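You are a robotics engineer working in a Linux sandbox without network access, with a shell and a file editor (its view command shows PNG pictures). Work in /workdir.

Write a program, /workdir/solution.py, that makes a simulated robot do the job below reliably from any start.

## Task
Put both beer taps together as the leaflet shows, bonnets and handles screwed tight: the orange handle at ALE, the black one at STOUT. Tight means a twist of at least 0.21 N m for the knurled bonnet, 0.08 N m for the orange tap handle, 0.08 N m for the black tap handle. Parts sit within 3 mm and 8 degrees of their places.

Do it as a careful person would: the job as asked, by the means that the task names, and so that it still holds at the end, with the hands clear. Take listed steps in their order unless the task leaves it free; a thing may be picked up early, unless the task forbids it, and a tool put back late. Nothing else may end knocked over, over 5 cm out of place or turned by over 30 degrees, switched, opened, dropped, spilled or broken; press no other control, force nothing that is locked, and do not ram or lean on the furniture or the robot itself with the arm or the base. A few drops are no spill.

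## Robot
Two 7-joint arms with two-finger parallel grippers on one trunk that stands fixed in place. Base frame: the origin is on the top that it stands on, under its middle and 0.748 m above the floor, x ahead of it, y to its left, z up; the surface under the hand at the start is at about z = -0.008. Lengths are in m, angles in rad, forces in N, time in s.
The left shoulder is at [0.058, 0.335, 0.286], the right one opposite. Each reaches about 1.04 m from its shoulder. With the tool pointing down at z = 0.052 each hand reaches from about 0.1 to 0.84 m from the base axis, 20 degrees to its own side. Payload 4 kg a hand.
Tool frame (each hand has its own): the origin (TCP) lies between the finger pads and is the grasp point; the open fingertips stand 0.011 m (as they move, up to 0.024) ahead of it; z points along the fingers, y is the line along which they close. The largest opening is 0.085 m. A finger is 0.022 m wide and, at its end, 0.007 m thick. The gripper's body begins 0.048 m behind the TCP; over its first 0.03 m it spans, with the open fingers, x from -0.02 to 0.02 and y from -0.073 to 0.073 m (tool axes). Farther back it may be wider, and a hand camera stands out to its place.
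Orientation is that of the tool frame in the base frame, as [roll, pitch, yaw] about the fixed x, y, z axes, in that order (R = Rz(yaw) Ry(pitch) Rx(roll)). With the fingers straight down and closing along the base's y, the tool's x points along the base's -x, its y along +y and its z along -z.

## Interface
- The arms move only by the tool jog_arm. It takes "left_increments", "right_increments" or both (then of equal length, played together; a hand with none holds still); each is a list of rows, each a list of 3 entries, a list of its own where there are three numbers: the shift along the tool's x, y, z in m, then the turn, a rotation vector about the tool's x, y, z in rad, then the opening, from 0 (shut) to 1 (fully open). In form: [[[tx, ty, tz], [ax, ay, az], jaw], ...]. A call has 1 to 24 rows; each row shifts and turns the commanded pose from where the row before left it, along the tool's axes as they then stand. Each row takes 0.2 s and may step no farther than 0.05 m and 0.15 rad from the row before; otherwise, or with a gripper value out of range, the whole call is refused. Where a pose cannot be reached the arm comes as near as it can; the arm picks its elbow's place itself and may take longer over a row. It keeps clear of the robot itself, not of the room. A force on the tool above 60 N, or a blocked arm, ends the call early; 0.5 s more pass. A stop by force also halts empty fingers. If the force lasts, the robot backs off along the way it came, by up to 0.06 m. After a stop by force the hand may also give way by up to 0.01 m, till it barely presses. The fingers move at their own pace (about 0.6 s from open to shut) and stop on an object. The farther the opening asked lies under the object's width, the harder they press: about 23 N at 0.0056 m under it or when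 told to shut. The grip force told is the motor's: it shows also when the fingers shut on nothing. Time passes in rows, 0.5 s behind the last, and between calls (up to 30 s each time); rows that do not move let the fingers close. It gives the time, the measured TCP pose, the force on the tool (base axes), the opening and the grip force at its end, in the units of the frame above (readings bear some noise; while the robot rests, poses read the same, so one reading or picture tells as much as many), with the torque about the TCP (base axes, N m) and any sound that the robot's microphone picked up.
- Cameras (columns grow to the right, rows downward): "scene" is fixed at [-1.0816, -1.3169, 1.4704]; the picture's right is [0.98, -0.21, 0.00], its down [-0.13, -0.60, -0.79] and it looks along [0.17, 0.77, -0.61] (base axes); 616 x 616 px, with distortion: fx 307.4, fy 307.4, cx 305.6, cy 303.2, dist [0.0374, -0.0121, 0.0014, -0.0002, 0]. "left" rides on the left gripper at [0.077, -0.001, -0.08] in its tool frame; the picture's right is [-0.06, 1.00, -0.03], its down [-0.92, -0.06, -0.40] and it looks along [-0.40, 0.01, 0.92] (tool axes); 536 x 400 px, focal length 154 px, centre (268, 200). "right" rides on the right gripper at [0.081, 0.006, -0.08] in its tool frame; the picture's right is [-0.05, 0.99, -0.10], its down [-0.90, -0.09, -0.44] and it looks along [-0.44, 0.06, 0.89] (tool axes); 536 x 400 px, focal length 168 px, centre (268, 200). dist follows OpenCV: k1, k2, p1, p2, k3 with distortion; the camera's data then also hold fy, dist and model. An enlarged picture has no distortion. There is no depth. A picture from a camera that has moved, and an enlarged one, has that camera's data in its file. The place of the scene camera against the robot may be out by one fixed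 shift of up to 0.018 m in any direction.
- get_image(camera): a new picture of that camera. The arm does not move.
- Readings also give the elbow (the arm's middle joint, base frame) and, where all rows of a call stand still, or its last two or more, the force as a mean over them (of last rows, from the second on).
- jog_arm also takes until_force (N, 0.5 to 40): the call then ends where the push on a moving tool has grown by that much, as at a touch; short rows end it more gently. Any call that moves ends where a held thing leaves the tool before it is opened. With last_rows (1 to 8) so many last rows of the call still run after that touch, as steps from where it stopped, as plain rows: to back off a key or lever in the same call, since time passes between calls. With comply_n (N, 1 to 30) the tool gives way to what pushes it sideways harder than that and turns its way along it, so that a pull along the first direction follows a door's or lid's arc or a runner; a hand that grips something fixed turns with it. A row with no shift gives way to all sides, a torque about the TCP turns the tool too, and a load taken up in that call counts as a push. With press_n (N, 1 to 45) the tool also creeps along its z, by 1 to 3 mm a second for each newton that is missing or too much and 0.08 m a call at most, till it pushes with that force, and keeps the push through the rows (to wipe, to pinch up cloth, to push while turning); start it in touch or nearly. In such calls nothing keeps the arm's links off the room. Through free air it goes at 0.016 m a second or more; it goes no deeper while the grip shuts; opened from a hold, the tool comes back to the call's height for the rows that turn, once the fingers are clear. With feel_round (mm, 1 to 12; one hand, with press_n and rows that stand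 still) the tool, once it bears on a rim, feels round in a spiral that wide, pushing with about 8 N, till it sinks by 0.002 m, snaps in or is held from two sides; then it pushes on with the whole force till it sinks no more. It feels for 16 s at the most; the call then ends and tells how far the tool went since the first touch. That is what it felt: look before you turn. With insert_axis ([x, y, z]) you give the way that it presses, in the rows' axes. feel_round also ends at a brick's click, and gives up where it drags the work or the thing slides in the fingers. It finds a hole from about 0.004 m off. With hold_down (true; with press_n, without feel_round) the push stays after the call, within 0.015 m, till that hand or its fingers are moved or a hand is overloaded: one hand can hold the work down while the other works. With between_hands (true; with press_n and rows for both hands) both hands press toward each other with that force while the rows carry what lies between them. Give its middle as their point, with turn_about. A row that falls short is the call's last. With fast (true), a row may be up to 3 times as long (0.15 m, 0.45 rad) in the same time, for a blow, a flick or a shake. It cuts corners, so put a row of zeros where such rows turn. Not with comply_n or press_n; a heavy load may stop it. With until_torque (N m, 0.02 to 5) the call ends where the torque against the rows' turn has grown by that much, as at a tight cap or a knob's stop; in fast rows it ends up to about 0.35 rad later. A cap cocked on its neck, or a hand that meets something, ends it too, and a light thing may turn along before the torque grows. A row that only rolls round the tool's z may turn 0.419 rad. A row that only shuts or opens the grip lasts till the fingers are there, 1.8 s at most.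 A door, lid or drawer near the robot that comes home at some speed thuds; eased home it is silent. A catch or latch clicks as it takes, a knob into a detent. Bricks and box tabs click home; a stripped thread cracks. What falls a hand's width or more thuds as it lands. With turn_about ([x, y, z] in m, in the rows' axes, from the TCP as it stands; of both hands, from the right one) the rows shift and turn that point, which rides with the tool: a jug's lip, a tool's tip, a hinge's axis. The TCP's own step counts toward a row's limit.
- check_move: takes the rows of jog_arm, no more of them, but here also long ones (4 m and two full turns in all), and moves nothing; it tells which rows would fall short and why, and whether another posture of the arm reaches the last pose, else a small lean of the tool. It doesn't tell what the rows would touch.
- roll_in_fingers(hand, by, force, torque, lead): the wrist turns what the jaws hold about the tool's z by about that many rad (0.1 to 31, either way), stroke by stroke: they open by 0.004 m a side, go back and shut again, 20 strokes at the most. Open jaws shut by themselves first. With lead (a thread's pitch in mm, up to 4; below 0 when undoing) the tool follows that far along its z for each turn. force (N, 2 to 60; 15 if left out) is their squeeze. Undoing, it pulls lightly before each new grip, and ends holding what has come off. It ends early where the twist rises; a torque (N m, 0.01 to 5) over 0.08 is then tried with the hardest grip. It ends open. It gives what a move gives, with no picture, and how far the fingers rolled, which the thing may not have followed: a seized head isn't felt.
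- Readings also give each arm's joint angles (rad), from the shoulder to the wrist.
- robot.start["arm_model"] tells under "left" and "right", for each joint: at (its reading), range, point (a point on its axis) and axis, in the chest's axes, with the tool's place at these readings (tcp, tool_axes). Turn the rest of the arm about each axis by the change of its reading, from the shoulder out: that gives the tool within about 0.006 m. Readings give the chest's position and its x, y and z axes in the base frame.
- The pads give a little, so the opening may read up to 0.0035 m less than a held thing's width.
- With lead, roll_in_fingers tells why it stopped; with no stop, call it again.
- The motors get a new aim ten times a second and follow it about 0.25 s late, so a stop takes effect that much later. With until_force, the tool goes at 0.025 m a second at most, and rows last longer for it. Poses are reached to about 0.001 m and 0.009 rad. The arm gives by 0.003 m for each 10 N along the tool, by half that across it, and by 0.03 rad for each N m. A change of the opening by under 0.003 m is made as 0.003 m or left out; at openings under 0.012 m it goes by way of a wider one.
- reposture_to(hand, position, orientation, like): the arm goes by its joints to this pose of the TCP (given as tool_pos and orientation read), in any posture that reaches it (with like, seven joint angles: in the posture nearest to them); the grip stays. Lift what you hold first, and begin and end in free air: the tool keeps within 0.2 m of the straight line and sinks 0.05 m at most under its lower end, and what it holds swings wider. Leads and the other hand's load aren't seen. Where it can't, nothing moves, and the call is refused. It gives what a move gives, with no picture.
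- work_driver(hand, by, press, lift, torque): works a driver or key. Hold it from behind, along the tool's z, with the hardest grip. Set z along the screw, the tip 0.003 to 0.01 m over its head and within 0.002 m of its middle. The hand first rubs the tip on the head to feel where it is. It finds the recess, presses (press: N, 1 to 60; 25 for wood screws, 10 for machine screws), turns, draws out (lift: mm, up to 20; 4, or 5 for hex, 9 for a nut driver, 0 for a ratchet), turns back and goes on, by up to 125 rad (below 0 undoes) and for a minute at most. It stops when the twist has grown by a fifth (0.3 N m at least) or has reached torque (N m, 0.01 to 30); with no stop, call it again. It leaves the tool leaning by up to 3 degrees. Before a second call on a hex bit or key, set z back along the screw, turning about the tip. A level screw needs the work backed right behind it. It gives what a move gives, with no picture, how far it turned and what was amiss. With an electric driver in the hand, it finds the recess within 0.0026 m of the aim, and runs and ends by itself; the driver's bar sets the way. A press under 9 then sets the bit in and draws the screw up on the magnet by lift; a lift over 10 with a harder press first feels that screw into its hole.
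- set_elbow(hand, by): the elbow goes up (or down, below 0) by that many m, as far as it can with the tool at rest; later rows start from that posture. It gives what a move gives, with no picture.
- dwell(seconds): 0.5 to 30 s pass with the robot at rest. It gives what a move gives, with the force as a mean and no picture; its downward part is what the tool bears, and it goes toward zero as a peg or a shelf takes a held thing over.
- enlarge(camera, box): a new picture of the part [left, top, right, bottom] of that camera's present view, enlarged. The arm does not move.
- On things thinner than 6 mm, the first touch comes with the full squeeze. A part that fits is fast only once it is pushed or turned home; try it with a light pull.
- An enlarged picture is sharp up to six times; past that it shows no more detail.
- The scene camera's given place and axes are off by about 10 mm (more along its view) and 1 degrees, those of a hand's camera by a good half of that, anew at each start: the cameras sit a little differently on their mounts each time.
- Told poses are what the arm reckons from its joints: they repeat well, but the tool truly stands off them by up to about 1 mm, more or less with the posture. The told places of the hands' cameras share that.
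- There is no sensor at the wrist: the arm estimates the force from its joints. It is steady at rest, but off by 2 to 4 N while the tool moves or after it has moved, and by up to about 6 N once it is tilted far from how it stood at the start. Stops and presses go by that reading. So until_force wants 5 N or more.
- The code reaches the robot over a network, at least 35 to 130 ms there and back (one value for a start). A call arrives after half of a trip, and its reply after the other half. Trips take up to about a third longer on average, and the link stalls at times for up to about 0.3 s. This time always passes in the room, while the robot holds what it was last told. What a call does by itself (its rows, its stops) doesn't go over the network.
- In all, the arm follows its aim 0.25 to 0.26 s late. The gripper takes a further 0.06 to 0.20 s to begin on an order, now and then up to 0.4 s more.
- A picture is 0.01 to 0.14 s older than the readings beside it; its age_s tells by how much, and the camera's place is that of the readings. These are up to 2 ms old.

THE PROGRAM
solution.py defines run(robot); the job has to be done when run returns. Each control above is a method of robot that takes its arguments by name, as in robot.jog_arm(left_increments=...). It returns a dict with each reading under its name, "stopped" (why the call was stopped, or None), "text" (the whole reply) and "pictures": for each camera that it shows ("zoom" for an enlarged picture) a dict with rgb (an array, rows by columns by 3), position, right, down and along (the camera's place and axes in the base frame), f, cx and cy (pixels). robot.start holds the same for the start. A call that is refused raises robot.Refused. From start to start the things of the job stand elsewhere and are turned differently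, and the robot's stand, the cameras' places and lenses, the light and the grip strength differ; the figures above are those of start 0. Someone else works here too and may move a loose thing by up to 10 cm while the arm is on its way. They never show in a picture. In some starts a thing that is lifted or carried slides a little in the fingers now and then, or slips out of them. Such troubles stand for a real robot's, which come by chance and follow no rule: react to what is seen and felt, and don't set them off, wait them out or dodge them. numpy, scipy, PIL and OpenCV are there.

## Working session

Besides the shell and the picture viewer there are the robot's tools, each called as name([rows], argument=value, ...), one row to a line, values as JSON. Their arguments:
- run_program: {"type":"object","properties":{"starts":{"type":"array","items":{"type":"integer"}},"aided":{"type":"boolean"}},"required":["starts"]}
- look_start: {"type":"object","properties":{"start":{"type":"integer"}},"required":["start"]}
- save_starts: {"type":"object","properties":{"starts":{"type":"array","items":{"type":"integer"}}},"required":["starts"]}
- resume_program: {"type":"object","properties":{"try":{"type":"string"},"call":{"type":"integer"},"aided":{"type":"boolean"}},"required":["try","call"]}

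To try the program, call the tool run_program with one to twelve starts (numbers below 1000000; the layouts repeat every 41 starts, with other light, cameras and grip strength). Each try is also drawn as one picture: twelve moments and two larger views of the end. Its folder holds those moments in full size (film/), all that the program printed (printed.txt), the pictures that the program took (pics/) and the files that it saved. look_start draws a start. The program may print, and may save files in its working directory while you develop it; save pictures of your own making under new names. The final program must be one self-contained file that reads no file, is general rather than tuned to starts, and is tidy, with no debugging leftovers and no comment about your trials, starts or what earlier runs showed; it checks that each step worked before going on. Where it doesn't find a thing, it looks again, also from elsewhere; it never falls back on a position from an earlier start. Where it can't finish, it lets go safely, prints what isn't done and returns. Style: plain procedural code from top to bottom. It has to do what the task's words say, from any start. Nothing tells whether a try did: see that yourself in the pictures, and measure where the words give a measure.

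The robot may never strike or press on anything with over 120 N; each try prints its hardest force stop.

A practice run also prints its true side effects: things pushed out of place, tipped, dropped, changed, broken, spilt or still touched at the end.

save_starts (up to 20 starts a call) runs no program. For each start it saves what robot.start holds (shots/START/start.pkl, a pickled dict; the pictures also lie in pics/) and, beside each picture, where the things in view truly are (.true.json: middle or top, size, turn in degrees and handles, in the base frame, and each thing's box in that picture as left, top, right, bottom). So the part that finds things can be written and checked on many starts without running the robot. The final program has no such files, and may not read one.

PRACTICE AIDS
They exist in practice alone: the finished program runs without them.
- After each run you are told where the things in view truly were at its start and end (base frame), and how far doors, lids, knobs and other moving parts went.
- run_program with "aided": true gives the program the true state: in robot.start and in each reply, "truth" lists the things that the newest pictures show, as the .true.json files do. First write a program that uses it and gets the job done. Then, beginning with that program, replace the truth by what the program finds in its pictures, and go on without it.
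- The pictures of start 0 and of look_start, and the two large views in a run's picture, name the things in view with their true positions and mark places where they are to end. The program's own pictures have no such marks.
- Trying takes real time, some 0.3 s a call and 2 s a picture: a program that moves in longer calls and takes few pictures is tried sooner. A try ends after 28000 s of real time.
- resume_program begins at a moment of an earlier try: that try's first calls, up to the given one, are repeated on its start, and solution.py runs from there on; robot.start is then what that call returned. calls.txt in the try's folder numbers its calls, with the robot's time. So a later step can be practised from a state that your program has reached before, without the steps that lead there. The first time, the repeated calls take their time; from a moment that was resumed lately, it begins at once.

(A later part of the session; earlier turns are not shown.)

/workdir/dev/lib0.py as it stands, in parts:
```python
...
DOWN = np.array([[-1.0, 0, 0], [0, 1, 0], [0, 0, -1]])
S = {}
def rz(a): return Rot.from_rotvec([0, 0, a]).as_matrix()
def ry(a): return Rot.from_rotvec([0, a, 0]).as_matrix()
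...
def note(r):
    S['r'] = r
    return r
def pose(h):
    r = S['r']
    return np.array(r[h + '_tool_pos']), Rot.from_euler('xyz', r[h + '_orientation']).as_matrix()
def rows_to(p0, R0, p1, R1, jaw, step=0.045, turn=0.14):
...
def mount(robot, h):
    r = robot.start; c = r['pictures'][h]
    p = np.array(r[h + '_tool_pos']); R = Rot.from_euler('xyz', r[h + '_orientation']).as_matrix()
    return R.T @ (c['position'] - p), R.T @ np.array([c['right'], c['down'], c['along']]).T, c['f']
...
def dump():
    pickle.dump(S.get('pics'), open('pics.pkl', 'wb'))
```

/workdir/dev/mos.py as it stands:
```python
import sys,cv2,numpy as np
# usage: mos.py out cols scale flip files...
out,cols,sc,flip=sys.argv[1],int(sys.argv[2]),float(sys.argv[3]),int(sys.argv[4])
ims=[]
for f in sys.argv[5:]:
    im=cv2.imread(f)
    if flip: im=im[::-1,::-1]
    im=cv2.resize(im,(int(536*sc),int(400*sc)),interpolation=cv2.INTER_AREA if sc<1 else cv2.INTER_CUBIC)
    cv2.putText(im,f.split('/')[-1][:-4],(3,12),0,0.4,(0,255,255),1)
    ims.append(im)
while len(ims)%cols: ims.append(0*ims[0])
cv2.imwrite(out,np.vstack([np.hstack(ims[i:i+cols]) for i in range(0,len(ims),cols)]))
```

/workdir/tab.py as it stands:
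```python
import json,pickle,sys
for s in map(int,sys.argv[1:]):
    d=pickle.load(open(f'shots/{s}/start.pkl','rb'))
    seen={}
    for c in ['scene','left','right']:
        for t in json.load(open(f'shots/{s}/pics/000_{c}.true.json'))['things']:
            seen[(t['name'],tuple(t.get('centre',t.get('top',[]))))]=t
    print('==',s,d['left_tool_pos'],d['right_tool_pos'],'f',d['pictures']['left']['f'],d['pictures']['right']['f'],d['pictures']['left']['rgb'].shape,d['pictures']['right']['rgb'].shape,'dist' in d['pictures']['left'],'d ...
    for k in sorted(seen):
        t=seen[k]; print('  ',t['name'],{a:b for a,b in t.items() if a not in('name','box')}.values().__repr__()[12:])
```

```bash
cd /workdir && python3 tab.py 39 36 8 32 29 20 | cut -c1-110; python3 dev/mos.py v.png 3 1 1 shots/39/pics/000_{left,right}.png shots/32/pics/000_right.png shots/8/pics/000_right.png shots/29/pics/000_right.png shots/36/pics/000_right.png
```

```text
== 39 [0.4731, 0.2675, 0.347] [0.4238, -0.1784, 0.3714] f 179.5 173.5 (400, 536, 3) (400, 536, 3) False False
   bearing washer [[0.239, -0.029, 0.02], [0.019, 0.019, 0.005], 24.0, 0, [0.018, 0.023]])
   black tap handle [[0.701, -0.095, 0.004], [0.026, 0.026, 0.102], -63.0, 88, [-0.011, 0.02]])
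   brass collar [[0.166, 0.131, -0.003], [0.018, 0.018, 0.01], 106.0, 0, [-0.007, 0.002]])
   brass collar [[0.647, -0.064, -0.003], [0.018, 0.018, 0.01], 129.0, 0, [-0.007, 0.002]])
   drying board [[0.288, 0.008, 0.007], [0.165, 0.117, 0.029], 9.0, 0, [-0.007, 0.022]])
   knurled bonnet [[0.277, 0.021, 0.018], [0.029, 0.029, 0.017], -141.0, 0, [0.01, 0.027]])
   knurled bonnet [[0.289, 0.085, 0.001], [0.029, 0.029, 0.017], 48.0, 0, [-0.007, 0.009]])
   orange tap handle [[0.129, -0.06, 0.004], [0.026, 0.026, 0.102], -127.0, 88, [-0.015, 0.024]])
   tap leaflet [[0.462, -0.282, 0.128], [0.43, 0.197, 0.271], -178.0, 0, [-0.007, 0.264]])
   tap lever [[0.24, 0.03, 0.029], [0.013, 0.013, 0.058], -171.0, 0, [-0.001, 0.058]])
   tap lever [[0.74, 0.094, 0.029], [0.013, 0.013, 0.058], -148.0, 0, [-0.001, 0.058]])
== 36 [0.4532, 0.0728, 0.368] [0.4695, -0.2743, 0.3375] f 160.2 174.3 (400, 536, 3) (400, 536, 3) False False
   bearing washer [[0.287, -0.399, 0.017], [0.018, 0.018, 0.005], -103.0, 0, [0.015, 0.02]])
   bearing washer [[0.423, 0.126, 0.017], [0.018, 0.018, 0.005], -72.0, 0, [0.015, 0.02]])
   black tap handle [[0.306, -0.257, 0.013], [0.025, 0.025, 0.097], 54.0, 105, [-0.013, 0.039]])
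   brass collar [[0.367, -0.257, -0.004], [0.017, 0.017, 0.009], 54.0, 0, [-0.009, 0.0]])
   brass collar [[0.419, -0.119, -0.004], [0.017, 0.017, 0.009], -164.0, 0, [-0.009, 0.0]])
   drying board [[0.263, -0.347, 0.005], [0.157, 0.111, 0.028], 86.0, 0, [-0.009, 0.019]])
   drying board [[0.386, 0.17, 0.005], [0.157, 0.111, 0.028], 102.0, 0, [-0.009, 0.019]])
   knurled bonnet [[0.155, -0.248, -0.001], [0.028, 0.028, 0.016], -17.0, 0, [-0.009, 0.007]])
   knurled bonnet [[0.19, 0.264, -0.001], [0.028, 0.028, 0.016], 141.0, 0, [-0.009, 0.007]])
   orange tap handle [[0.202, -0.349, 0.017], [0.025, 0.025, 0.097], 109.0, 85, [-0.001, 0.036]])
   tap leaflet [[0.605, -0.053, 0.119], [0.404, 0.185, 0.255], -106.0, 0, [-0.009, 0.247]])
   tap lever [[0.232, -0.386, 0.025], [0.013, 0.013, 0.055], -94.0, 0, [-0.002, 0.053]])
   tap lever [[0.367, 0.124, 0.025], [0.013, 0.013, 0.055], -78.0, 0, [-0.002, 0.053]])
== 8 [0.4059, 0.4853, 0.3784] [0.374, 0.0416, 0.3575] f 178.3 178.8 (400, 536, 3) (400, 536, 3) False False
   bearing washer [[0.166, -0.118, 0.027], [0.019, 0.019, 0.005], 112.0, 0, [0.024, 0.029]])
   bearing washer [[0.225, 0.383, 0.027], [0.019, 0.019, 0.005], 86.0, 0, [0.024, 0.029]])
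   black tap handle [[0.324, 0.194, 0.014], [0.026, 0.026, 0.102], 130.0, 84, [-0.006, 0.033]])
   brass collar [[0.401, -0.222, 0.004], [0.018, 0.018, 0.01], 77.0, 0, [-0.001, 0.009]])
   brass collar [[0.468, 0.314, 0.004], [0.018, 0.018, 0.01], -114.0, 0, [-0.001, 0.009]])
   drying board [[0.205, -0.164, 0.014], [0.166, 0.117, 0.029], -78.0, 0, [-0.001, 0.028]])
   drying board [[0.253, 0.328, 0.014], [0.166, 0.117, 0.029], -91.0, 0, [-0.001, 0.028]])
   knurled bonnet [[0.101, -0.157, 0.007], [0.029, 0.029, 0.017], -68.0, 180, [-0.001, 0.016]])
   knurled bonnet [[0.228, 0.328, 0.025], [0.029, 0.029, 0.017], -115.0, 0, [0.016, 0.033]])
   orange tap handle [[0.288, -0.208, 0.022], [0.026, 0.026, 0.102], 42.0, 105, [-0.006, 0.051]])
   tap leaflet [[0.586, 0.115, 0.13], [0.414, 0.19, 0.262], -100.0, 0, [-0.001, 0.261]])
   tap lever [[0.225, -0.115, 0.035], [0.013, 0.013, 0.059], -84.0, 0, [0.006, 0.064]])
   tap lever [[0.283, 0.372, 0.035], [0.013, 0.013, 0.059], 89.0, 0, [0.006, 0.064]])
== 32 [0.4185, 0.1909, 0.3137] [0.4144, -0.1986, 0.3523] f 170.8 178.1 (400, 536, 3) (400, 536, 3) False False
   bearing washer [[0.194, 0.214, 0.023], [0.02, 0.02, 0.005], 101.0, 0, [0.021, 0.026]])
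   bearing washer [[0.25, -0.265, 0.023], [0.02, 0.02, 0.005], -90.0, 0, [0.021, 0.026]])
   black tap handle [[0.237, 0.056, 0.021], [0.027, 0.027, 0.106], -46.0, 78, [-0.005, 0.047]])
   brass collar [[0.235, 0.27, -0.001], [0.018, 0.018, 0.01], -3.0, 0, [-0.006, 0.004]])
   brass collar [[0.325, -0.107, -0.001], [0.018, 0.018, 0.01], -100.0, 0, [-0.006, 0.004]])
   drying board [[0.222, 0.158, 0.009], [0.172, 0.121, 0.03], -92.0, 0, [-0.006, 0.025]])
   drying board [[0.277, -0.322, 0.009], [0.172, 0.121, 0.03], -94.0, 0, [-0.006, 0.025]])
   knurled bonnet [[0.167, -0.271, 0.003], [0.03, 0.03, 0.017], -81.0, 180, [-0.006, 0.012]])
   knurled bonnet [[0.214, 0.127, 0.021], [0.03, 0.03, 0.017], -110.0, 0, [0.013, 0.03]])
   orange tap handle [[0.36, -0.369, 0.015], [0.027, 0.027, 0.106], 41.0, 101, [-0.012, 0.042]])
   tap leaflet [[0.544, -0.035, 0.127], [0.419, 0.192, 0.265], -93.0, 0, [-0.006, 0.259]])
   tap lever [[0.254, 0.203, 0.032], [0.014, 0.014, 0.061], 94.0, 0, [0.001, 0.062]])
   tap lever [[0.31, -0.279, 0.032], [0.014, 0.014, 0.061], -92.0, 0, [0.001, 0.062]])
== 29 [0.4781, 0.4052, 0.3196] [0.4465, -0.11, 0.2859] f 149.4 149.9 (400, 536, 3) (400, 536, 3) False False
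   bearing washer [[0.277, 0.252, 0.022], [0.018, 0.018, 0.005], -111.0, 0, [0.019, 0.024]])
   bearing washer [[0.289, -0.183, 0.022], [0.018, 0.018, 0.005], 115.0, 0, [0.019, 0.024]])
   black tap handle [[0.356, 0.215, 0.023], [0.025, 0.025, 0.098], -116.0, 100, [0.001, 0.044]])
   brass collar [[0.291, -0.358, 0.0], [0.017, 0.017, 0.009], 85.0, 0, [-0.005, 0.004]])
   brass collar [[0.39, 0.196, 0.0], [0.017, 0.017, 0.009], -14.0, 0, [-0.005, 0.004]])
   drying board [[0.3, 0.198, 0.009], [0.159, 0.113, 0.028], -95.0, 0, [-0.005, 0.023]])
   drying board [[0.321, -0.232, 0.009], [0.159, 0.113, 0.028], -85.0, 0, [-0.005, 0.023]])
   knurled bonnet [[0.175, 0.258, 0.003], [0.028, 0.028, 0.016], -154.0, 0, [-0.005, 0.011]])
   knurled bonnet [[0.266, -0.122, 0.006], [0.028, 0.028, 0.016], -57.0, 13, [-0.006, 0.018]])
   orange tap handle [[0.349, -0.232, 0.023], [0.025, 0.025, 0.098], -65.0, 88, [0.007, 0.039]])
   tap leaflet [[0.573, -0.144, 0.131], [0.43, 0.197, 0.272], -90.0, 0, [-0.005, 0.267]])
   tap lever [[0.332, 0.24, 0.03], [0.013, 0.013, 0.056], 85.0, 5, [0.001, 0.058]])
   tap lever [[0.345, -0.187, 0.03], [0.013, 0.013, 0.056], 95.0, 0, [0.001, 0.058]])
== 20 [0.4298, 0.1637, 0.3563] [0.4384, -0.1379, 0.285] f 167.2 150.5 (400, 536, 3) (400, 536, 3) False False
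   bearing washer [[0.357, -0.243, 0.025], [0.02, 0.02, 0.005], -112.0, 0, [0.022, 0.027]])
   bearing washer [[0.378, 0.264, 0.025], [0.02, 0.02, 0.005], 87.0, 0, [0.022, 0.027]])
   black tap handle [[0.329, 0.182, 0.025], [0.027, 0.027, 0.105], 73.0, 85, [0.005, 0.044]])
   brass collar [[0.199, -0.104, 0.001], [0.018, 0.018, 0.01], -112.0, 0, [-0.004, 0.006]])
   brass collar [[0.406, 0.052, 0.004], [0.018, 0.018, 0.01], -33.0, 20, [-0.005, 0.013]])
   drying board [[0.361, -0.305, 0.011], [0.169, 0.119, 0.03], -115.0, 0, [-0.004, 0.026]])
   drying board [[0.393, 0.203, 0.011], [0.169, 0.119, 0.03], -105.0, 0, [-0.004, 0.026]])
   knurled bonnet [[0.207, -0.207, 0.005], [0.03, 0.03, 0.017], -176.0, 0, [-0.004, 0.013]])
   knurled bonnet [[0.232, 0.277, 0.005], [0.03, 0.03, 0.017], -166.0, 0, [-0.004, 0.013]])
   orange tap handle [[0.348, -0.294, 0.026], [0.027, 0.027, 0.105], 13.0, 88, [0.01, 0.042]])
   tap leaflet [[0.629, -0.137, 0.128], [0.418, 0.192, 0.264], -92.0, 0, [-0.004, 0.26]])
   tap lever [[0.407, -0.277, 0.033], [0.014, 0.014, 0.06], 65.0, 0, [0.003, 0.063]])
   tap lever [[0.433, 0.239, 0.033], [0.014, 0.014, 0.06], 75.0, 0, [0.003, 0.063]])
```

View /workdir/v.png

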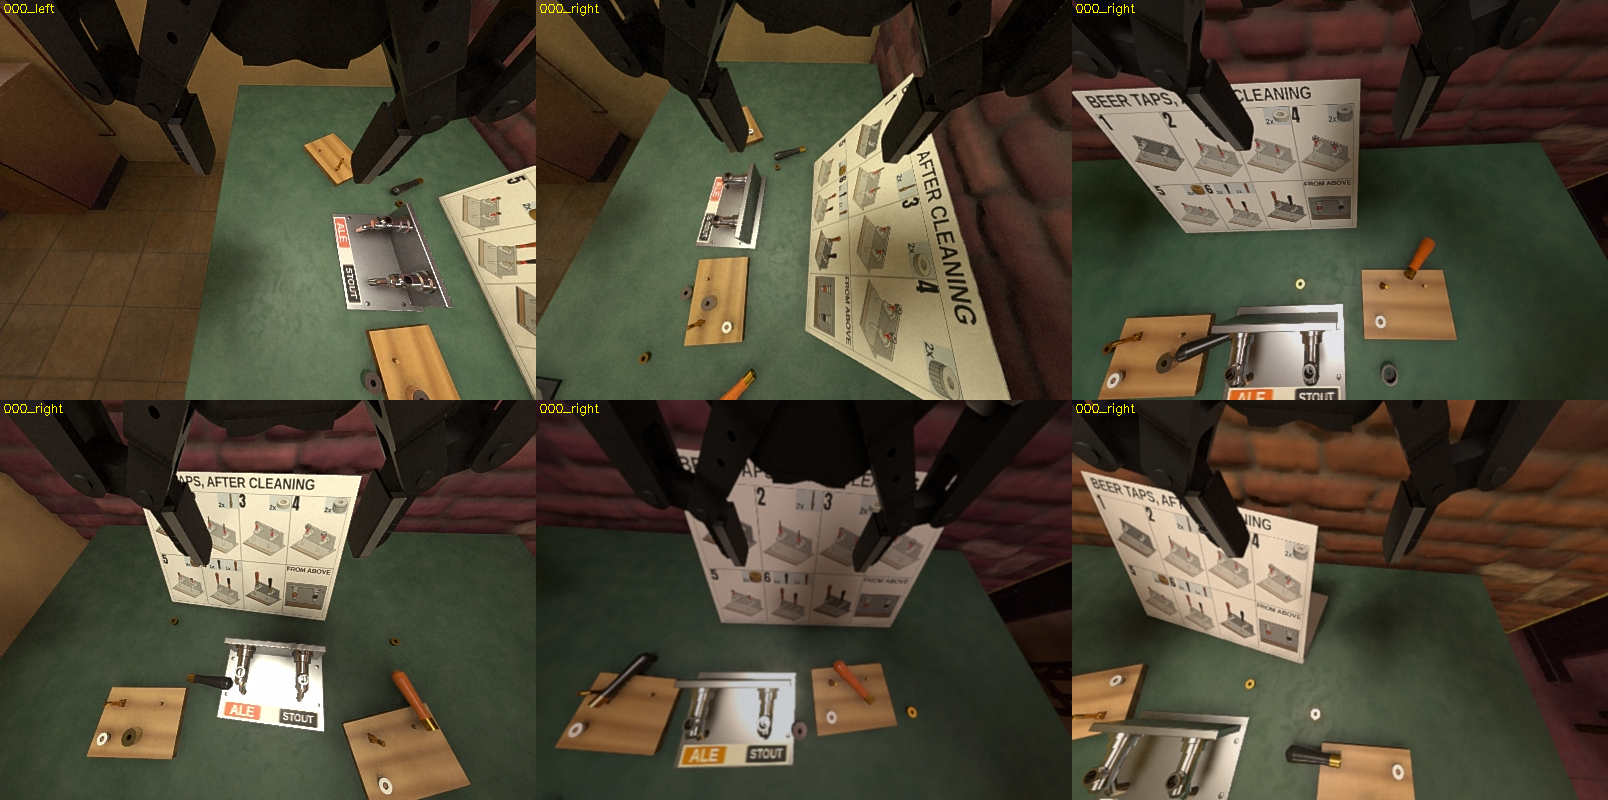

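```bash
cd /workdir && python3 - <<'E'
import pickle,cv2,numpy as np
a=pickle.load(open('shots/39/start.pkl','rb'))['pictures']['scene']['rgb'][...,::-1]
b=cv2.imread('runs/004_start0/pics/021_zoom.png')
print(b.shape)
cv2.imwrite('v.png',np.hstack([a,cv2.resize(b,(616,616))]))
E
```

```text
(616, 616, 3)
```

View /workdir/v.png

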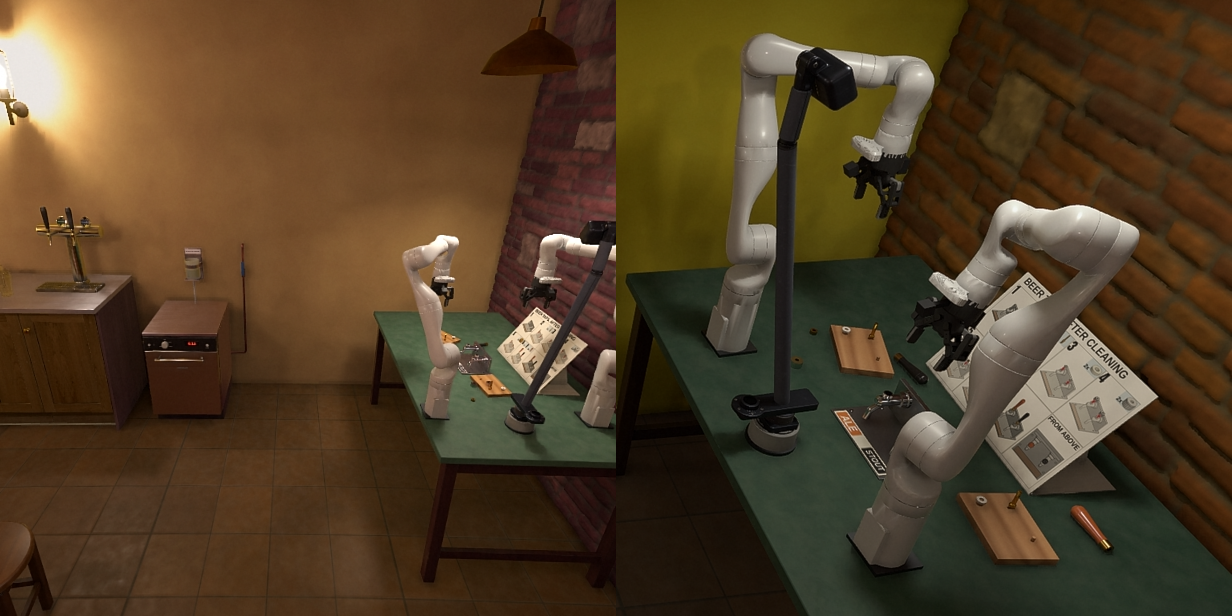

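```bash
cd /workdir && cat > dev/util.py <<'E'
import numpy as np, cv2, json, pickle
def loadpic(f):
    j=json.load(open(f+'.json')); j={k:np.array(v) if isinstance(v,list) else v for k,v in j.items()}
    j['rgb']=cv2.imread(f+'.png')[...,::-1].copy(); return j
def proj0(c,X):
    q=(X-c['position'])@np.array([c['right'],c['down'],c['along']]).T
    return q[...,:2]/q[...,2:]*c['f']+[c['cx'],c['cy']]
def ortho0(c,x0,x1,y0,y1,z,res):
    xs=np.arange(x1,x0,-res);ys=np.arange(y1,y0,-res)
    X=np.stack(np.broadcast_arrays(xs[:,None],ys[None,:],z),-1)
    uv=proj0(c,X).astype(np.float32)-0.5
    return cv2.remap(c['rgb'],uv[...,0],uv[...,1],cv2.INTER_CUBIC)
E
python3 - <<'E'
import sys;sys.path.insert(0,'dev')
from util import *
c=loadpic('runs/004_start0/pics/018_zoom')
im=ortho0(c,0.14,0.24,-0.16,0.10,-0.003,0.0002)
cv2.imwrite('v.png',im[...,::-1])
E
```

```text
(no output)
```

View /workdir/v.png

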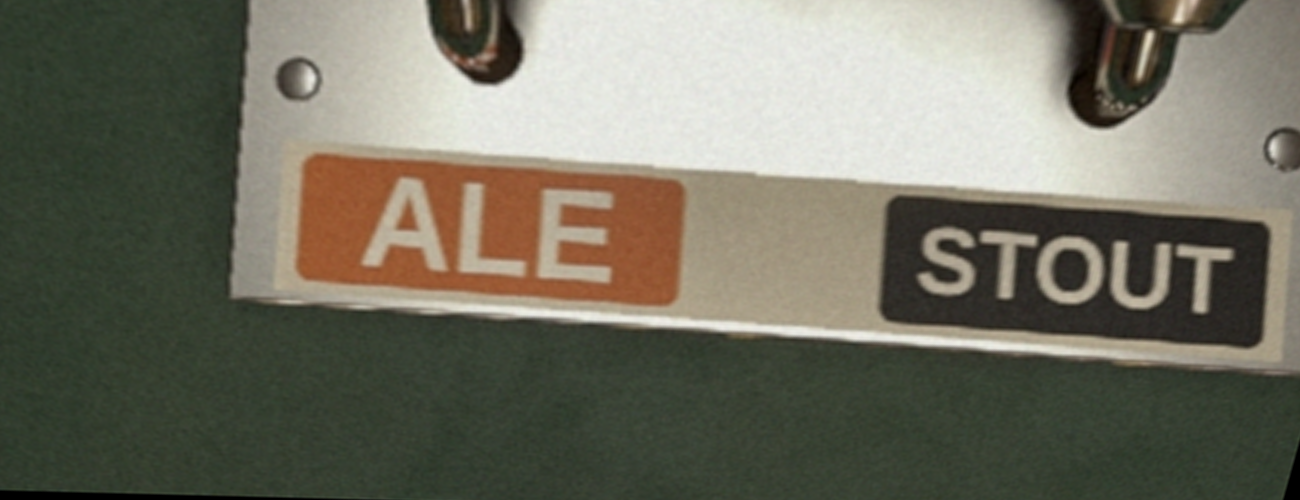

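```bash
cd /workdir && cat > dev/t3.py <<'E'
def run(robot):
    note(robot.start)
    h='right'
    cp,cR=pose(h)
    def mv(p,R,jaw=1,extra=0,step=0.045,**kw):
        nonlocal cp,cR
        rows=rows_to(cp,cR,np.array(p,float),R,jaw,step)+[[[0,0,0],[0,0,0],jaw]]*extra
        while rows:
            r=note(robot.jog_arm(right_increments=rows[:24],**kw));rows=rows[24:]
        cp,cR=np.array(p,float),R
        p1,R1=pose(h)
        print(p,'err',np.round(p1-p,4),np.round(Rot.from_matrix(R.T@R1).as_rotvec(),3),r[h+'_wrist_force'],r[h+'_moment'],r[h+'_finger_gap'],r['clock'],r['stopped'])
        return r
    r=mv([0.35,-0.25,0.3],DOWN); print(list(r.keys())[19:],r['pictures'].keys())
    mv([0.35,-0.25,0.3],DOWN)
    mv([0.35,-0.25,0.3],DOWN,extra=5)
    mv([0.45,-0.2,0.2],DOWN,extra=2)
    mv([0.45,-0.2,0.2],DOWN,extra=2)
    mv([0.4505,-0.2,0.2],DOWN,extra=0)
    mv([0.451,-0.2,0.2],DOWN,extra=0)
    mv([0.451,-0.201,0.2],DOWN,extra=0)
    mv([0.42,-0.17,0.2],rz(-1.5)@DOWN,extra=0)
    mv([0.42,-0.17,0.2],rz(-1.5)@DOWN,extra=0)
    mv([0.42,-0.17,0.1],DOWN,0,extra=0)
    for p,R in (([0.1,-0.3,0.05],DOWN),([0.15,0.27,0.03],DOWN),([0.42,-0.17,0.1],rz(2.5)@DOWN),([0.4,-0.17,0.1],DOWN)):
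        r=robot.check_move(right_increments=[[(cR.T@(p-cp)).tolist(),Rot.from_matrix(cR.T@R).as_rotvec().tolist(),0]])
        print(r)
    mv([0.42,-0.17,0.03],DOWN,0,extra=2)
    r=mv([0.42,-0.17,0.0],DOWN,0,step=0.002,until_force=6);print(r['text'][:150], r['text'][-300:])
    mv([0.42,-0.17,0.0],DOWN,0,extra=2)
    mv([0.42,-0.17,0.001],DOWN,0,extra=2)
    mv([0.42,-0.17,0.002],DOWN,0,extra=2)
    mv([0.42,-0.17,0.01],DOWN,0,extra=2)
    r=mv([0.42,-0.17,0.01],DOWN,0,extra=10,press_n=6);print(r['text'][:150], r['text'][-300:])
    mv([0.42,-0.17,0.01],DOWN,0,extra=2)
    mv([0.42,-0.17,0.05],DOWN,0,extra=2)
    for jaw in (0.1,0.2,0.3,0.4,0.5,0.7,1):
        mv([0.42,-0.17,cp[2]],DOWN,jaw,extra=2)
        mv([0.42,-0.17,cp[2]-0.047],DOWN,jaw,step=0.002,until_force=6)
        mv([0.42,-0.17,cp[2]+0.01],DOWN,jaw)
    r=robot.reposture_to(hand='right',position=[0.35,-0.25,0.3],orientation=[3.1416,0,3.1416]);print(r['text'][:150], r['text'][-300:])
E
cat dev/lib0.py dev/t3.py > solution.py
```

```text
(no output)
```

run_program(starts=[0], aided=true)

```text
start 0: the program ran to its end; ended at 71 s after 46 calls; force stops 0; side effects: none; picture: runs/006_start0/film.png
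truly, at the start (base frame, m): tap lever middle [0.409, 0.261, 0.029], turned 68.0 degrees; bearing washer middle [0.357, 0.292, 0.02], turned -117.0 degrees; brass collar middle [0.294, 0.327, -0.003], turned 1.0 degrees; tap lever middle [0.374, -0.293, 0.029], turned 78.0 degrees; bearing washer middle [0.317, -0.271, 0.02], turned -116.0 degrees; brass collar middle [0.344, -0.057, -0.003], turned -145.0 degrees; knurled bonnet middle [0.185, 0.22, 0.0], turned -23.0 degrees; orange tap handle middle [0.503, -0.368, 0.004], turned -4.0 degrees; black tap handle middle [0.444, 0.143, 0.004], turned -170.0 degrees; tap leaflet middle [0.571, -0.06, 0.126], turned -97.0 degrees; drying board middle [0.364, 0.23, 0.007], turned -112.0 degrees; drying board middle [0.335, -0.331, 0.007], turned -102.0 degrees
truly, at the end (base frame, m): tap lever middle [0.409, 0.261, 0.029], turned 68.0 degrees; bearing washer middle [0.357, 0.292, 0.02], turned -117.0 degrees; brass collar middle [0.294, 0.327, -0.003], turned 1.0 degrees; tap lever middle [0.374, -0.293, 0.029], turned 78.0 degrees; bearing washer middle [0.317, -0.271, 0.02], turned -116.0 degrees; brass collar middle [0.344, -0.057, -0.003], turned -145.0 degrees; knurled bonnet middle [0.185, 0.22, 0.0], turned -23.0 degrees; orange tap handle middle [0.503, -0.368, 0.004], turned -4.0 degrees; knurled bonnet middle [0.151, -0.272, 0.0], turned -36.0 degrees; black tap handle middle [0.444, 0.143, 0.004], turned -170.0 degrees; drying board middle [0.335, -0.331, 0.007], turned -102.0 degrees; drying board middle [0.364, 0.23, 0.007], turned -112.0 degrees; tap leaflet middle [0.571, -0.06, 0.126], turned -97.0 degrees
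 the commanded pose now lies on the row's line, as far along as the tool got
[0.42, -0.17, np.float64(-0.09799999999999999)] err [-0.0005 -0.0002  0.1228] [ 0.004 -0.002  0.002] [-1.1, 1.4, 0.2] [-0.08, -0.37, 0.01] 0.0339 51.9 None
[0.42, -0.17, np.float64(-0.09799999999999999)] err [-0.0003  0.      0.1228] [0.004 0.    0.002] [-0.6, 2.0, -0.4] [-0.16, -0.32, 0.0] 0.0429 53.5 None
[0.42, -0.17, np.float64(-0.145)] err [ 1.000e-04 -1.000e-04  1.588e-01] [0.004 0.    0.002] [-0.1, -0.6, 1.6] [0.19, -0.01, 0.15] 0.0429 55.6 stopped in row 7 (right hand): the force on the tool changed by as much as was asked; the commanded pose now lies on the row's line, as far along as the tool got
[0.42, -0.17, np.float64(-0.13499999999999998)] err [-0.0005  0.0002  0.1588] [0.004 0.    0.002] [0.2, 0.4, 1.4] [0.06, 0.0, 0.04] 0.0429 56.5 None
[0.42, -0.17, np.float64(-0.13499999999999998)] err [-0.0004  0.0002  0.1588] [ 0.004 -0.002  0.002] [0.4, 0.3, 1.3] [0.07, 0.01, 0.05] 0.06 57.9 None
[0.42, -0.17, np.float64(-0.182)] err [-0.0002 -0.0004  0.1928] [0.002 0.    0.002] [-0.1, 0.5, 3.2] [0.15, 0.05, -0.01] 0.06 60.4 stopped in row 9 (right hand): the force on the tool changed by as much as was asked; the commanded pose now lies on the row's line, as far along as the tool got
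[0.42, -0.17, np.float64(-0.172)] err [-0.0007 -0.0004  0.1928] [ 0.004 -0.002  0.002] [-0.6, 1.0, 1.9] [0.12, -0.04, -0.03] 0.06 61.3 None
[0.42, -0.17, np.float64(-0.172)] err [-0.0006 -0.0005  0.1927] [ 0.004 -0.002  0.002] [-0.6, 1.0, 2.0] [0.12, -0.04, -0.03] 0.0849 62.9 None
[0.42, -0.17, np.float64(-0.21899999999999997)] err [-5.000e-04  1.000e-04  2.219e-01] [0.002 0.    0.002] [0.0, -0.2, 3.4] [0.22, 0.05, 0.09] 0.0852 65.8 stopped in row 11 (right hand): the force on the tool changed by as much as was asked; the commanded pose now lies on the row's line, as far along as the tool got
[0.42, -0.17, np.float64(-0.20899999999999996)] err [-1.000e-04 -3.000e-04  2.217e-01] [ 0.004 -0.002  0.002] [0.6, -1.6, 0.2] [0.37, 0.05, -0.07] 0.0849 66.7 None
clock: 71.1
left_tool_pos: [0.4901, 0.2349, 0.3258]
left_orientation: [-3.14, 0.002, 3.142]
left_wrist_force: [-0.4, -0.4, -0.7]
left_moment: [0.03, - 4]
right_moment: [0.19, -0.02, -0.11]
right_finger_gap: 0.0849
right_gripper_force: 0.1
right_joint angles: [-0.895, 0.614, -1.826, 1.85, 0.592, 1.487, 2.1]
right_elbow: [0.1979, -0.5239, 0.6331]
chest position: [0.0002, 0.0002, 0.2858]
chest axes: [[1.0, 0.0, 0.0], [0.0, 1.0, 0.0], [0.0, 0.0, 1.0]]
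```

```bash
cd /workdir; cat runs/006*/printed.txt | cut -c1-500 | head -48
```

```text
[0.35, -0.25, 0.3] err [ 0.     -0.0004  0.0002] [-0.004 -0.005  0.002] [-1.0, -0.4, 0.7] [0.14, -0.12, 0.01] 0.0852 1.4 None
["right joints allow a turn about the tool's z of", 'chest position', 'chest axes', 'truth', 'pictures'] dict_keys([])
[0.35, -0.25, 0.3] err [0.0003 0.0003 0.0002] [-0.001 -0.     0.   ] [-1.0, -0.1, 0.5] [0.08, -0.14, 0.03] 0.0852 2.2 None
[0.35, -0.25, 0.3] err [0.0003 0.0003 0.0001] [-0.001 -0.     0.   ] [-1.0, -0.1, 0.5] [0.1, -0.13, 0.03] 0.0852 4.1 None
[0.45, -0.2, 0.2] err [ 0.      0.0002 -0.0002] [-0.001 -0.     0.   ] [1.0, -1.2, 1.7] [0.18, 0.06, 0.05] 0.0852 5.9 None
[0.45, -0.2, 0.2] err [0.     0.0001 0.0001] [-0.001 -0.     0.   ] [1.0, -1.2, 1.6] [0.18, 0.06, 0.03] 0.0852 7.1 None
[0.4505, -0.2, 0.2] err [-0.0005  0.0001  0.    ] [-0.001 -0.     0.   ] [1.0, -1.2, 1.7] [0.18, 0.05, 0.04] 0.0852 8.0 None
[0.451, -0.2, 0.2] err [ 0.     -0.0002 -0.0001] [-0.001 -0.     0.   ] [-0.4, -0.5, 1.8] [0.06, -0.12, 0.04] 0.0852 8.8 None
[0.451, -0.201, 0.2] err [-0.0002 -0.0003 -0.0003] [-0.001 -0.     0.   ] [0.3, -0.2, 1.5] [0.05, 0.02, 0.03] 0.0852 9.7 None
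[0.42, -0.17, 0.2] err [ 0.0005  0.0001 -0.0002] [0.004 0.    0.001] [1.9, 0.4, 0.9] [0.02, 0.22, -0.01] 0.0852 12.5 None
[0.42, -0.17, 0.2] err [ 0.0006  0.0001 -0.0002] [ 0.004 -0.    -0.002] [1.8, 0.4, 0.9] [0.02, 0.21, -0.01] 0.0852 13.3 None
[0.42, -0.17, 0.1] err [-0.0001  0.0001  0.0002] [ 0.004  0.002 -0.001] [0.6, 1.0, 1.3] [0.02, 0.04, -0.03] 0.0 16.2 None
{'stopped': None, 'text': 'right hand would fall short: row 1 (row 1: joint 4 at its end (1 is at the shoulder); short by 0.17 m and 0.0 rad; no clear posture reaches the last pose from here)', 'right hand would fall short': 'row 1 (row 1: joint 4 at its end (1 is at the shoulder); short by 0.17 m and 0.0 rad; no clear posture reaches the last pose from here)', 'truth': [{'name': 'tap lever', 'centre': [0.409, 0.261, 0.029], 'size': [0.014, 0.014, 0.06], 'yaw': 68.0, 'tilt': 0, 'foot_top_z': [-0
{'stopped': None, 'text': "right hand would fall short: row 1 (row 1: the arm would meet the robot's body; short by 0.03 m and 0.0 rad; no clear posture reaches the last pose from here; it does with the tool turned by [0.192, 0.192, 0.0] rad about the base axes)", 'right hand would fall short': "row 1 (row 1: the arm would meet the robot's body; short by 0.03 m and 0.0 rad; no clear posture reaches the last pose from here; it does with the tool turned by [0.192, 0.192, 0.0] rad about the base ax
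{'stopped': None, 'text': 'right hand would fall short: row 1 (row 1: joint 6, 7 at its end (1 is at the shoulder); short by 0.002 m and 0.838 rad; another posture of the arm reaches the last pose)', 'right hand would fall short': 'row 1 (row 1: joint 6, 7 at its end (1 is at the shoulder); short by 0.002 m and 0.838 rad; another posture of the arm reaches the last pose)', 'truth': [{'name': 'tap lever', 'centre': [0.409, 0.261, 0.029], 'size': [0.014, 0.014, 0.06], 'yaw': 68.0, 'tilt': 0, 'foot
{'stopped': None, 'text': 'every row is in reach', 'every row is in reach': '', 'truth': [{'name': 'tap lever', 'centre': [0.409, 0.261, 0.029], 'size': [0.014, 0.014, 0.06], 'yaw': 68.0, 'tilt': 0, 'foot_top_z': [-0.001, 0.058]}, {'name': 'bearing washer', 'centre': [0.357, 0.292, 0.02], 'size': [0.02, 0.02, 0.005], 'yaw': -117.0, 'tilt': 0, 'foot_top_z': [0.018, 0.023]}, {'name': 'brass collar', 'centre': [0.294, 0.327, -0.003], 'size': [0.018, 0.018, 0.01], 'yaw': 1.0, 'tilt': 0, 'foot_top_z'
[0.42, -0.17, 0.03] err [0.0004 0.     0.0002] [0.004 0.002 0.002] [1.3, -0.7, 0.3] [0.21, 0.16, 0.13] 0.0 18.1 None
[0.42, -0.17, 0.0] err [-0.0003  0.0004  0.0157] [0.004 0.002 0.002] [0.2, 0.7, 0.7] [0.15, -0.01, 0.13] 0.0 20.8 stopped in row 10 (right hand): the force on the tool changed by as much as was asked; the commanded pose now lies on the row's line, as far along as the tool got
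clock: 20.8
left_tool_pos: [0.4901, 0.2349, 0.3258]
left_orientation: [-3.14, 0.002, 3.142]
left_wrist_force: [-0.3, -0.2, -0.4]
left_moment: [0.02, 0 the tool's z of: [6.283, -1.396]
chest position: [0.0002, 0.0002, 0.2858]
chest axes: [[1.0, 0.0, 0.0], [0.0, 1.0, 0.0], [0.0, 0.0, 1.0]]
stopped in row 10 (right hand): the force on the tool changed by as much as was asked; the commanded pose now lies on the row's line, as far along as the tool got
[0.42, -0.17, 0.0] err [0.     0.0003 0.0157] [0.004 0.002 0.004] [0.5, 0.6, 0.1] [0.15, -0.02, 0.12] 0.0 22.0 None
[0.42, -0.17, 0.001] err [0.0001 0.0003 0.0156] [0.004 0.002 0.004] [0.3, 0.4, -0.2] [0.15, -0.04, 0.1] 0.0 23.4 None
[0.42, -0.17, 0.002] err [0.     0.0004 0.0158] [0.004 0.002 0.004] [0.6, 0.8, 0.5] [0.05, 0.01, 0.02] 0.0 24.7 None
[0.42, -0.17, 0.01] err [ 0.0002 -0.0004  0.0157] [0.004 0.    0.004] [-0.5, 0.9, 0.9] [0.03, -0.14, 0.01] 0.0 25.9 None
[0.42, -0.17, 0.01] err [0.     0.0002 0.0055] [0.004 0.    0.002] [0.4, -0.6, 6.5] [0.19, 0.15, -0.02] 0.0 28.8 None
clock: 28.8
left_tool_pos: [0.49, 0.2349, 0.3258]
left_orientation: [-3.14, 0.002, 3.142]
left_wrist_force: [-0.2, -0.3, -0.3]
left_mean force: [-0.32 r_force: 18.5
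right_joint angles: [0.159, 0.728, -0.368, 2.025, 0.545, 0.489, 2.206]
right_elbow: [0.3349, -0.2918, 0.6019]
right joints allow a turn about the tool's z of: [6.283, -1.396]
chest position: [0.0002, 0.0002, 0.2858]
chest axes: [[1.0, 0.0, 0.0001], [0.0, 1.0, 0.0], [-0.0001, 0.0, 1.0]]
[0.42, -0.17, 0.01] err [0.     0.0002 0.0055] [0.004 0.    0.002] [0.5, -0.7, 6.5] [0.19, 0.16, -0.02] 0.0 30.0 None
[0.42, -0.17, 0.05] err [-0.0005 -0.0005  0.0034] [0.004 0.    0.004] [-1.9, 0.2, -0.2] [0.13, -0.3, 0.08] 0.0 31.2 None
[0.42, -0.17, np.float64(0.05)] err [-0.0006 -0.0005  0.0033] [0.004 0.002 0.004] [-1.9, 0.2, -0.2] [0.13, -0.3, 0.09] 0.0081 32.7 None
[0.42, -0.17, np.float64(0.0030000000000000027)] err [-0.0002 -0.0001  0.013 ] [0.004 0.002 0.004] [0.7, -2.4, 3.8] [0.55, 0.21, 0.18] 0.0081 37.5 stopped in row 21 (right hand): the force on the tool changed by as much as was asked; the commanded pose now lies on the row's line, as far along as the tool got
[0.42, -0.17, np.float64(0.013000000000000003)] err [-0.0004  0.0001  0.0131] [0.004 0.    0.002] [-0.7, -0.7, 1.1] [0.21, -0.03, -0.04] 0.0081 38.4 None
[0.42, -0.17, np.float64(0.013000000000000003)] err [-0.0002  0.0001  0.0133] [0.004 0.    0.004] [-0.6, -0.7, 1.0] [0.21, -0.03, -0.03] 0.0168 39.8 None
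[0.42, -0.17, np.float64(-0.033999999999999996)] err [-0.0002 -0.0003  0.05  ] [0.004 0.002 0.004] [0.1, -0.3, 3.3] [0.09, 0.18, 0.09] 0.0168 42.0 stopped in row 8 (right hand): the force on the tool changed by as much as was asked; the commanded pose now lies on the row's line, as far along as the tool got
```

```bash
cd /workdir
cat > dev/t4.py <<'E'
def project(c, X):
    q = (X - c['position']) @ np.array([c['right'], c['down'], c['along']]).T
    return q[..., :2] / np.maximum(q[..., 2:], 1e-3) * c['f'] + [c['cx'] - .5, c['cy'] - .5]
def find_label(pics):
    res = 0.002
    xs = np.arange(0.0, 0.7, res); ys = np.arange(-0.45, 0.45, res)
    X = np.stack(np.broadcast_arrays(xs[None, :], ys[:, None], -0.002), -1)
    best = (-1,)
    for c in pics:
        uv = project(c, X).astype(np.float32)
        im = cv2.remap(c['rgb'], uv[..., 0], uv[..., 1], cv2.INTER_LINEAR).astype(np.float32)
        F = np.dstack([np.log(im.mean(2) + 20), 2 * np.log((im[..., 0] + 20) / (im[..., 1] + 20))])
        g = np.arange(-52, 53) * res
        for a in np.arange(0, 2 * np.pi, 0.07):
            u = np.cos(a) * g[None] + np.sin(a) * g[:, None]; v = -np.sin(a) * g[None] + np.cos(a) * g[:, None]
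            def m(k): return cv2.filter2D(F, -1, (k / k.sum()).astype(np.float32))
            A = m((abs(u) < .011) & (abs(v - .0585) < .037)); B = m((abs(u) < .011) & (abs(v + .0585) < .037)); C = m((abs(u) < .012) & (abs(v) < .018))
            D = m((abs(u - .017) < .003) & (abs(v) < .095))
            sc = np.minimum(np.minimum(A[..., 1] - np.maximum(C[..., 1], B[..., 1]), A[..., 1] - D[..., 1]), np.minimum(C[..., 0] - B[..., 0], 2 * (D[..., 0] - B[..., 0]))) - abs(C[..., 1] - B[..., 1])
            sc += 0.3 * (C[..., 0] - B[..., 0] + A[..., 1] - C[..., 1])
            i = np.unravel_index(sc.argmax(), sc.shape)
            if sc[i] > best[0]: best = (sc[i], X[i], a)
    return best
def shot(robot, h, box, tag):
    if box is None: c = robot.get_image(camera=h)['pictures'][h]; r = {}
    else: r = robot.enlarge(camera=h, box=box); c = r['pictures']['zoom']
    for t in r.get('truth', []): S.setdefault('truth', {})[(t['name'], tuple(t['centre']))] = t
    p, R = pose(h)
    S.setdefault('pics', []).append(dict(tag=tag, hand=h, p=p, R=R, **c))
    return c
def mv(robot, h, p, R):
    cp, cR = S['cmd'][h]
    rows = rows_to(cp, cR, np.array(p, float), R, 1) + [[[0, 0, 0], [0, 0, 0], 1]] * 2
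    while rows:
        r = note(robot.jog_arm(**{h + '_increments': rows[:24]})); rows = rows[24:]
    p1, R1 = pose(h)
    S['cmd'][h] = np.array(p, float), R
    e = np.linalg.norm(p1 - p), np.linalg.norm(Rot.from_matrix(R.T @ R1).as_rotvec())
    if e[0] > 0.002 or e[1] > 0.015 or r['stopped']:
        print(h, np.round(p, 3), 'short', np.round(e, 3), r[h + '_joint angles'], r['stopped'])
        S['cmd'][h] = p1, R1
def run(robot):
    note(robot.start)
    S['cmd'] = {h: pose(h) for h in ('left', 'right')}
    sg = dict(left=1, right=-1)
    for h in sg: mv(robot, h, [*pose(h)[0][:2], 0.35], DOWN)
    for h in sorted(sg, key=lambda h: sg[h] * pose(h)[0][1]): mv(robot, h, [0.30, 0.15 * sg[h], 0.35], DOWN)
    sc, L, a = find_label([shot(robot, h, None, 'wide') for h in sg])
    print('label', sc, L, a)
    def tiles(h):
        for x in (92, 266):
            for y in (0, 128): shot(robot, h, [x, y, x + 178, y + 133], 'survey')
    for h in sg: mv(robot, h, [0.30, 0.32 * sg[h], 0.35], rz(-0.4 * sg[h]) @ DOWN); tiles(h)
    for h in sg:
        s = sg[h]
        mv(robot, h, [0.47, 0.2 * s, 0.35], DOWN); tiles(h)
        mv(robot, h, [0.30 if s > 0 else 0.42, 0.03 * s, 0.35], DOWN); tiles(h)
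        t, C, f = mount(robot, h)
        az = np.arctan2(L[1] - 0.33 * s, L[0] + 0.05 - 0.06)
        for roll, tilt, dx, dy, z in ((2.3, 0, 0, 0, 0.26), (1.2, 0.3, 0.02, 0.06, 0.3), (0, 0, 0.1, 0, 0.27), (-1.2, -0.3, 0.04, -0.06, 0.3), (-2.3, 0, 0.03, 0, 0.26), (-0.4, 0, 0.1, 0.1, 0.26), (1.5, 0, 0.03, -0.1, 0.26)):
            R = rz(az) @ ry(-tilt) @ rz(np.pi - s * roll) @ DOWN
            cam = L + [dx, dy * s, z]
            mv(robot, h, cam - R @ t, R)
            p, R = pose(h)
            cc = dict(position=p + R @ t, f=f, cx=268, cy=200, **dict(zip(('right', 'down', 'along'), (R @ C).T)))
            uv = project(cc, L + np.array([[x, y, 0] for x in (-.02, .02) for y in (-.11, .11)] + [[.06, y, .08] for y in (-.07, .07)]) @ rz(a).T)
            box = np.r_[np.clip(uv.min(0), 0, [450, 330]), np.clip(uv.max(0), 80, [536, 400])]
            shot(robot, h, [int(b) for b in box], 'calib')
        mv(robot, h, [0.30, 0.15 * s, 0.35], DOWN)
        mv(robot, h, [0.30, 0.34 * s, 0.35], rz(0.4 * s) @ DOWN)
    for c in S['pics']: del c['rgb']
    pickle.dump(dict(pics=S['pics'], truth=list(S['truth'].values()), label=(L, a)), open('data.pkl', 'wb'))
E
sed -i 's/0.35\], rz(-0.4 \* sg\[h\]) @ DOWN); tiles/0.35], rz(0.2 * sg[h]) @ DOWN); tiles/' dev/t4.py
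cat dev/lib0.py dev/t4.py > solution.py; python3 - <<'E'
from solution import *
for s in (2,3,4,7,12,13,20,39):
    d=pickle.load(open(f'shots/{s}/start.pkl','rb'))
    t=time.time();print(s,find_label([d['pictures'][h] for h in('left','right')]),time.time()-t)
E
```

```text
2 (np.float32(1.544412), array([ 0.418, -0.346, -0.002]), np.float64(0.0)) 9.390832662582397
3 (np.float32(1.0886856), array([ 0.272,  0.222, -0.002]), np.float64(3.5700000000000003)) 8.881991386413574
4 (np.float32(1.4682922), array([ 0.382, -0.386, -0.002]), np.float64(0.35000000000000003)) 8.842885732650757
7 (np.float32(1.4071481), array([ 0.178,  0.156, -0.002]), np.float64(4.83)) 8.831133842468262
12 (np.float32(1.106789), array([ 0.448, -0.328, -0.002]), np.float64(0.28)) 9.291105031967163
13 (np.float32(1.1149223), array([ 0.222,  0.296, -0.002]), np.float64(3.3600000000000003)) 9.558213472366333
20 (np.float32(1.4220498), array([ 0.232,  0.092, -0.002]), np.float64(3.43)) 9.120807886123657
39 (np.float32(1.2543219), array([ 0.292, -0.064, -0.002]), np.float64(5.32)) 8.814337491989136
```

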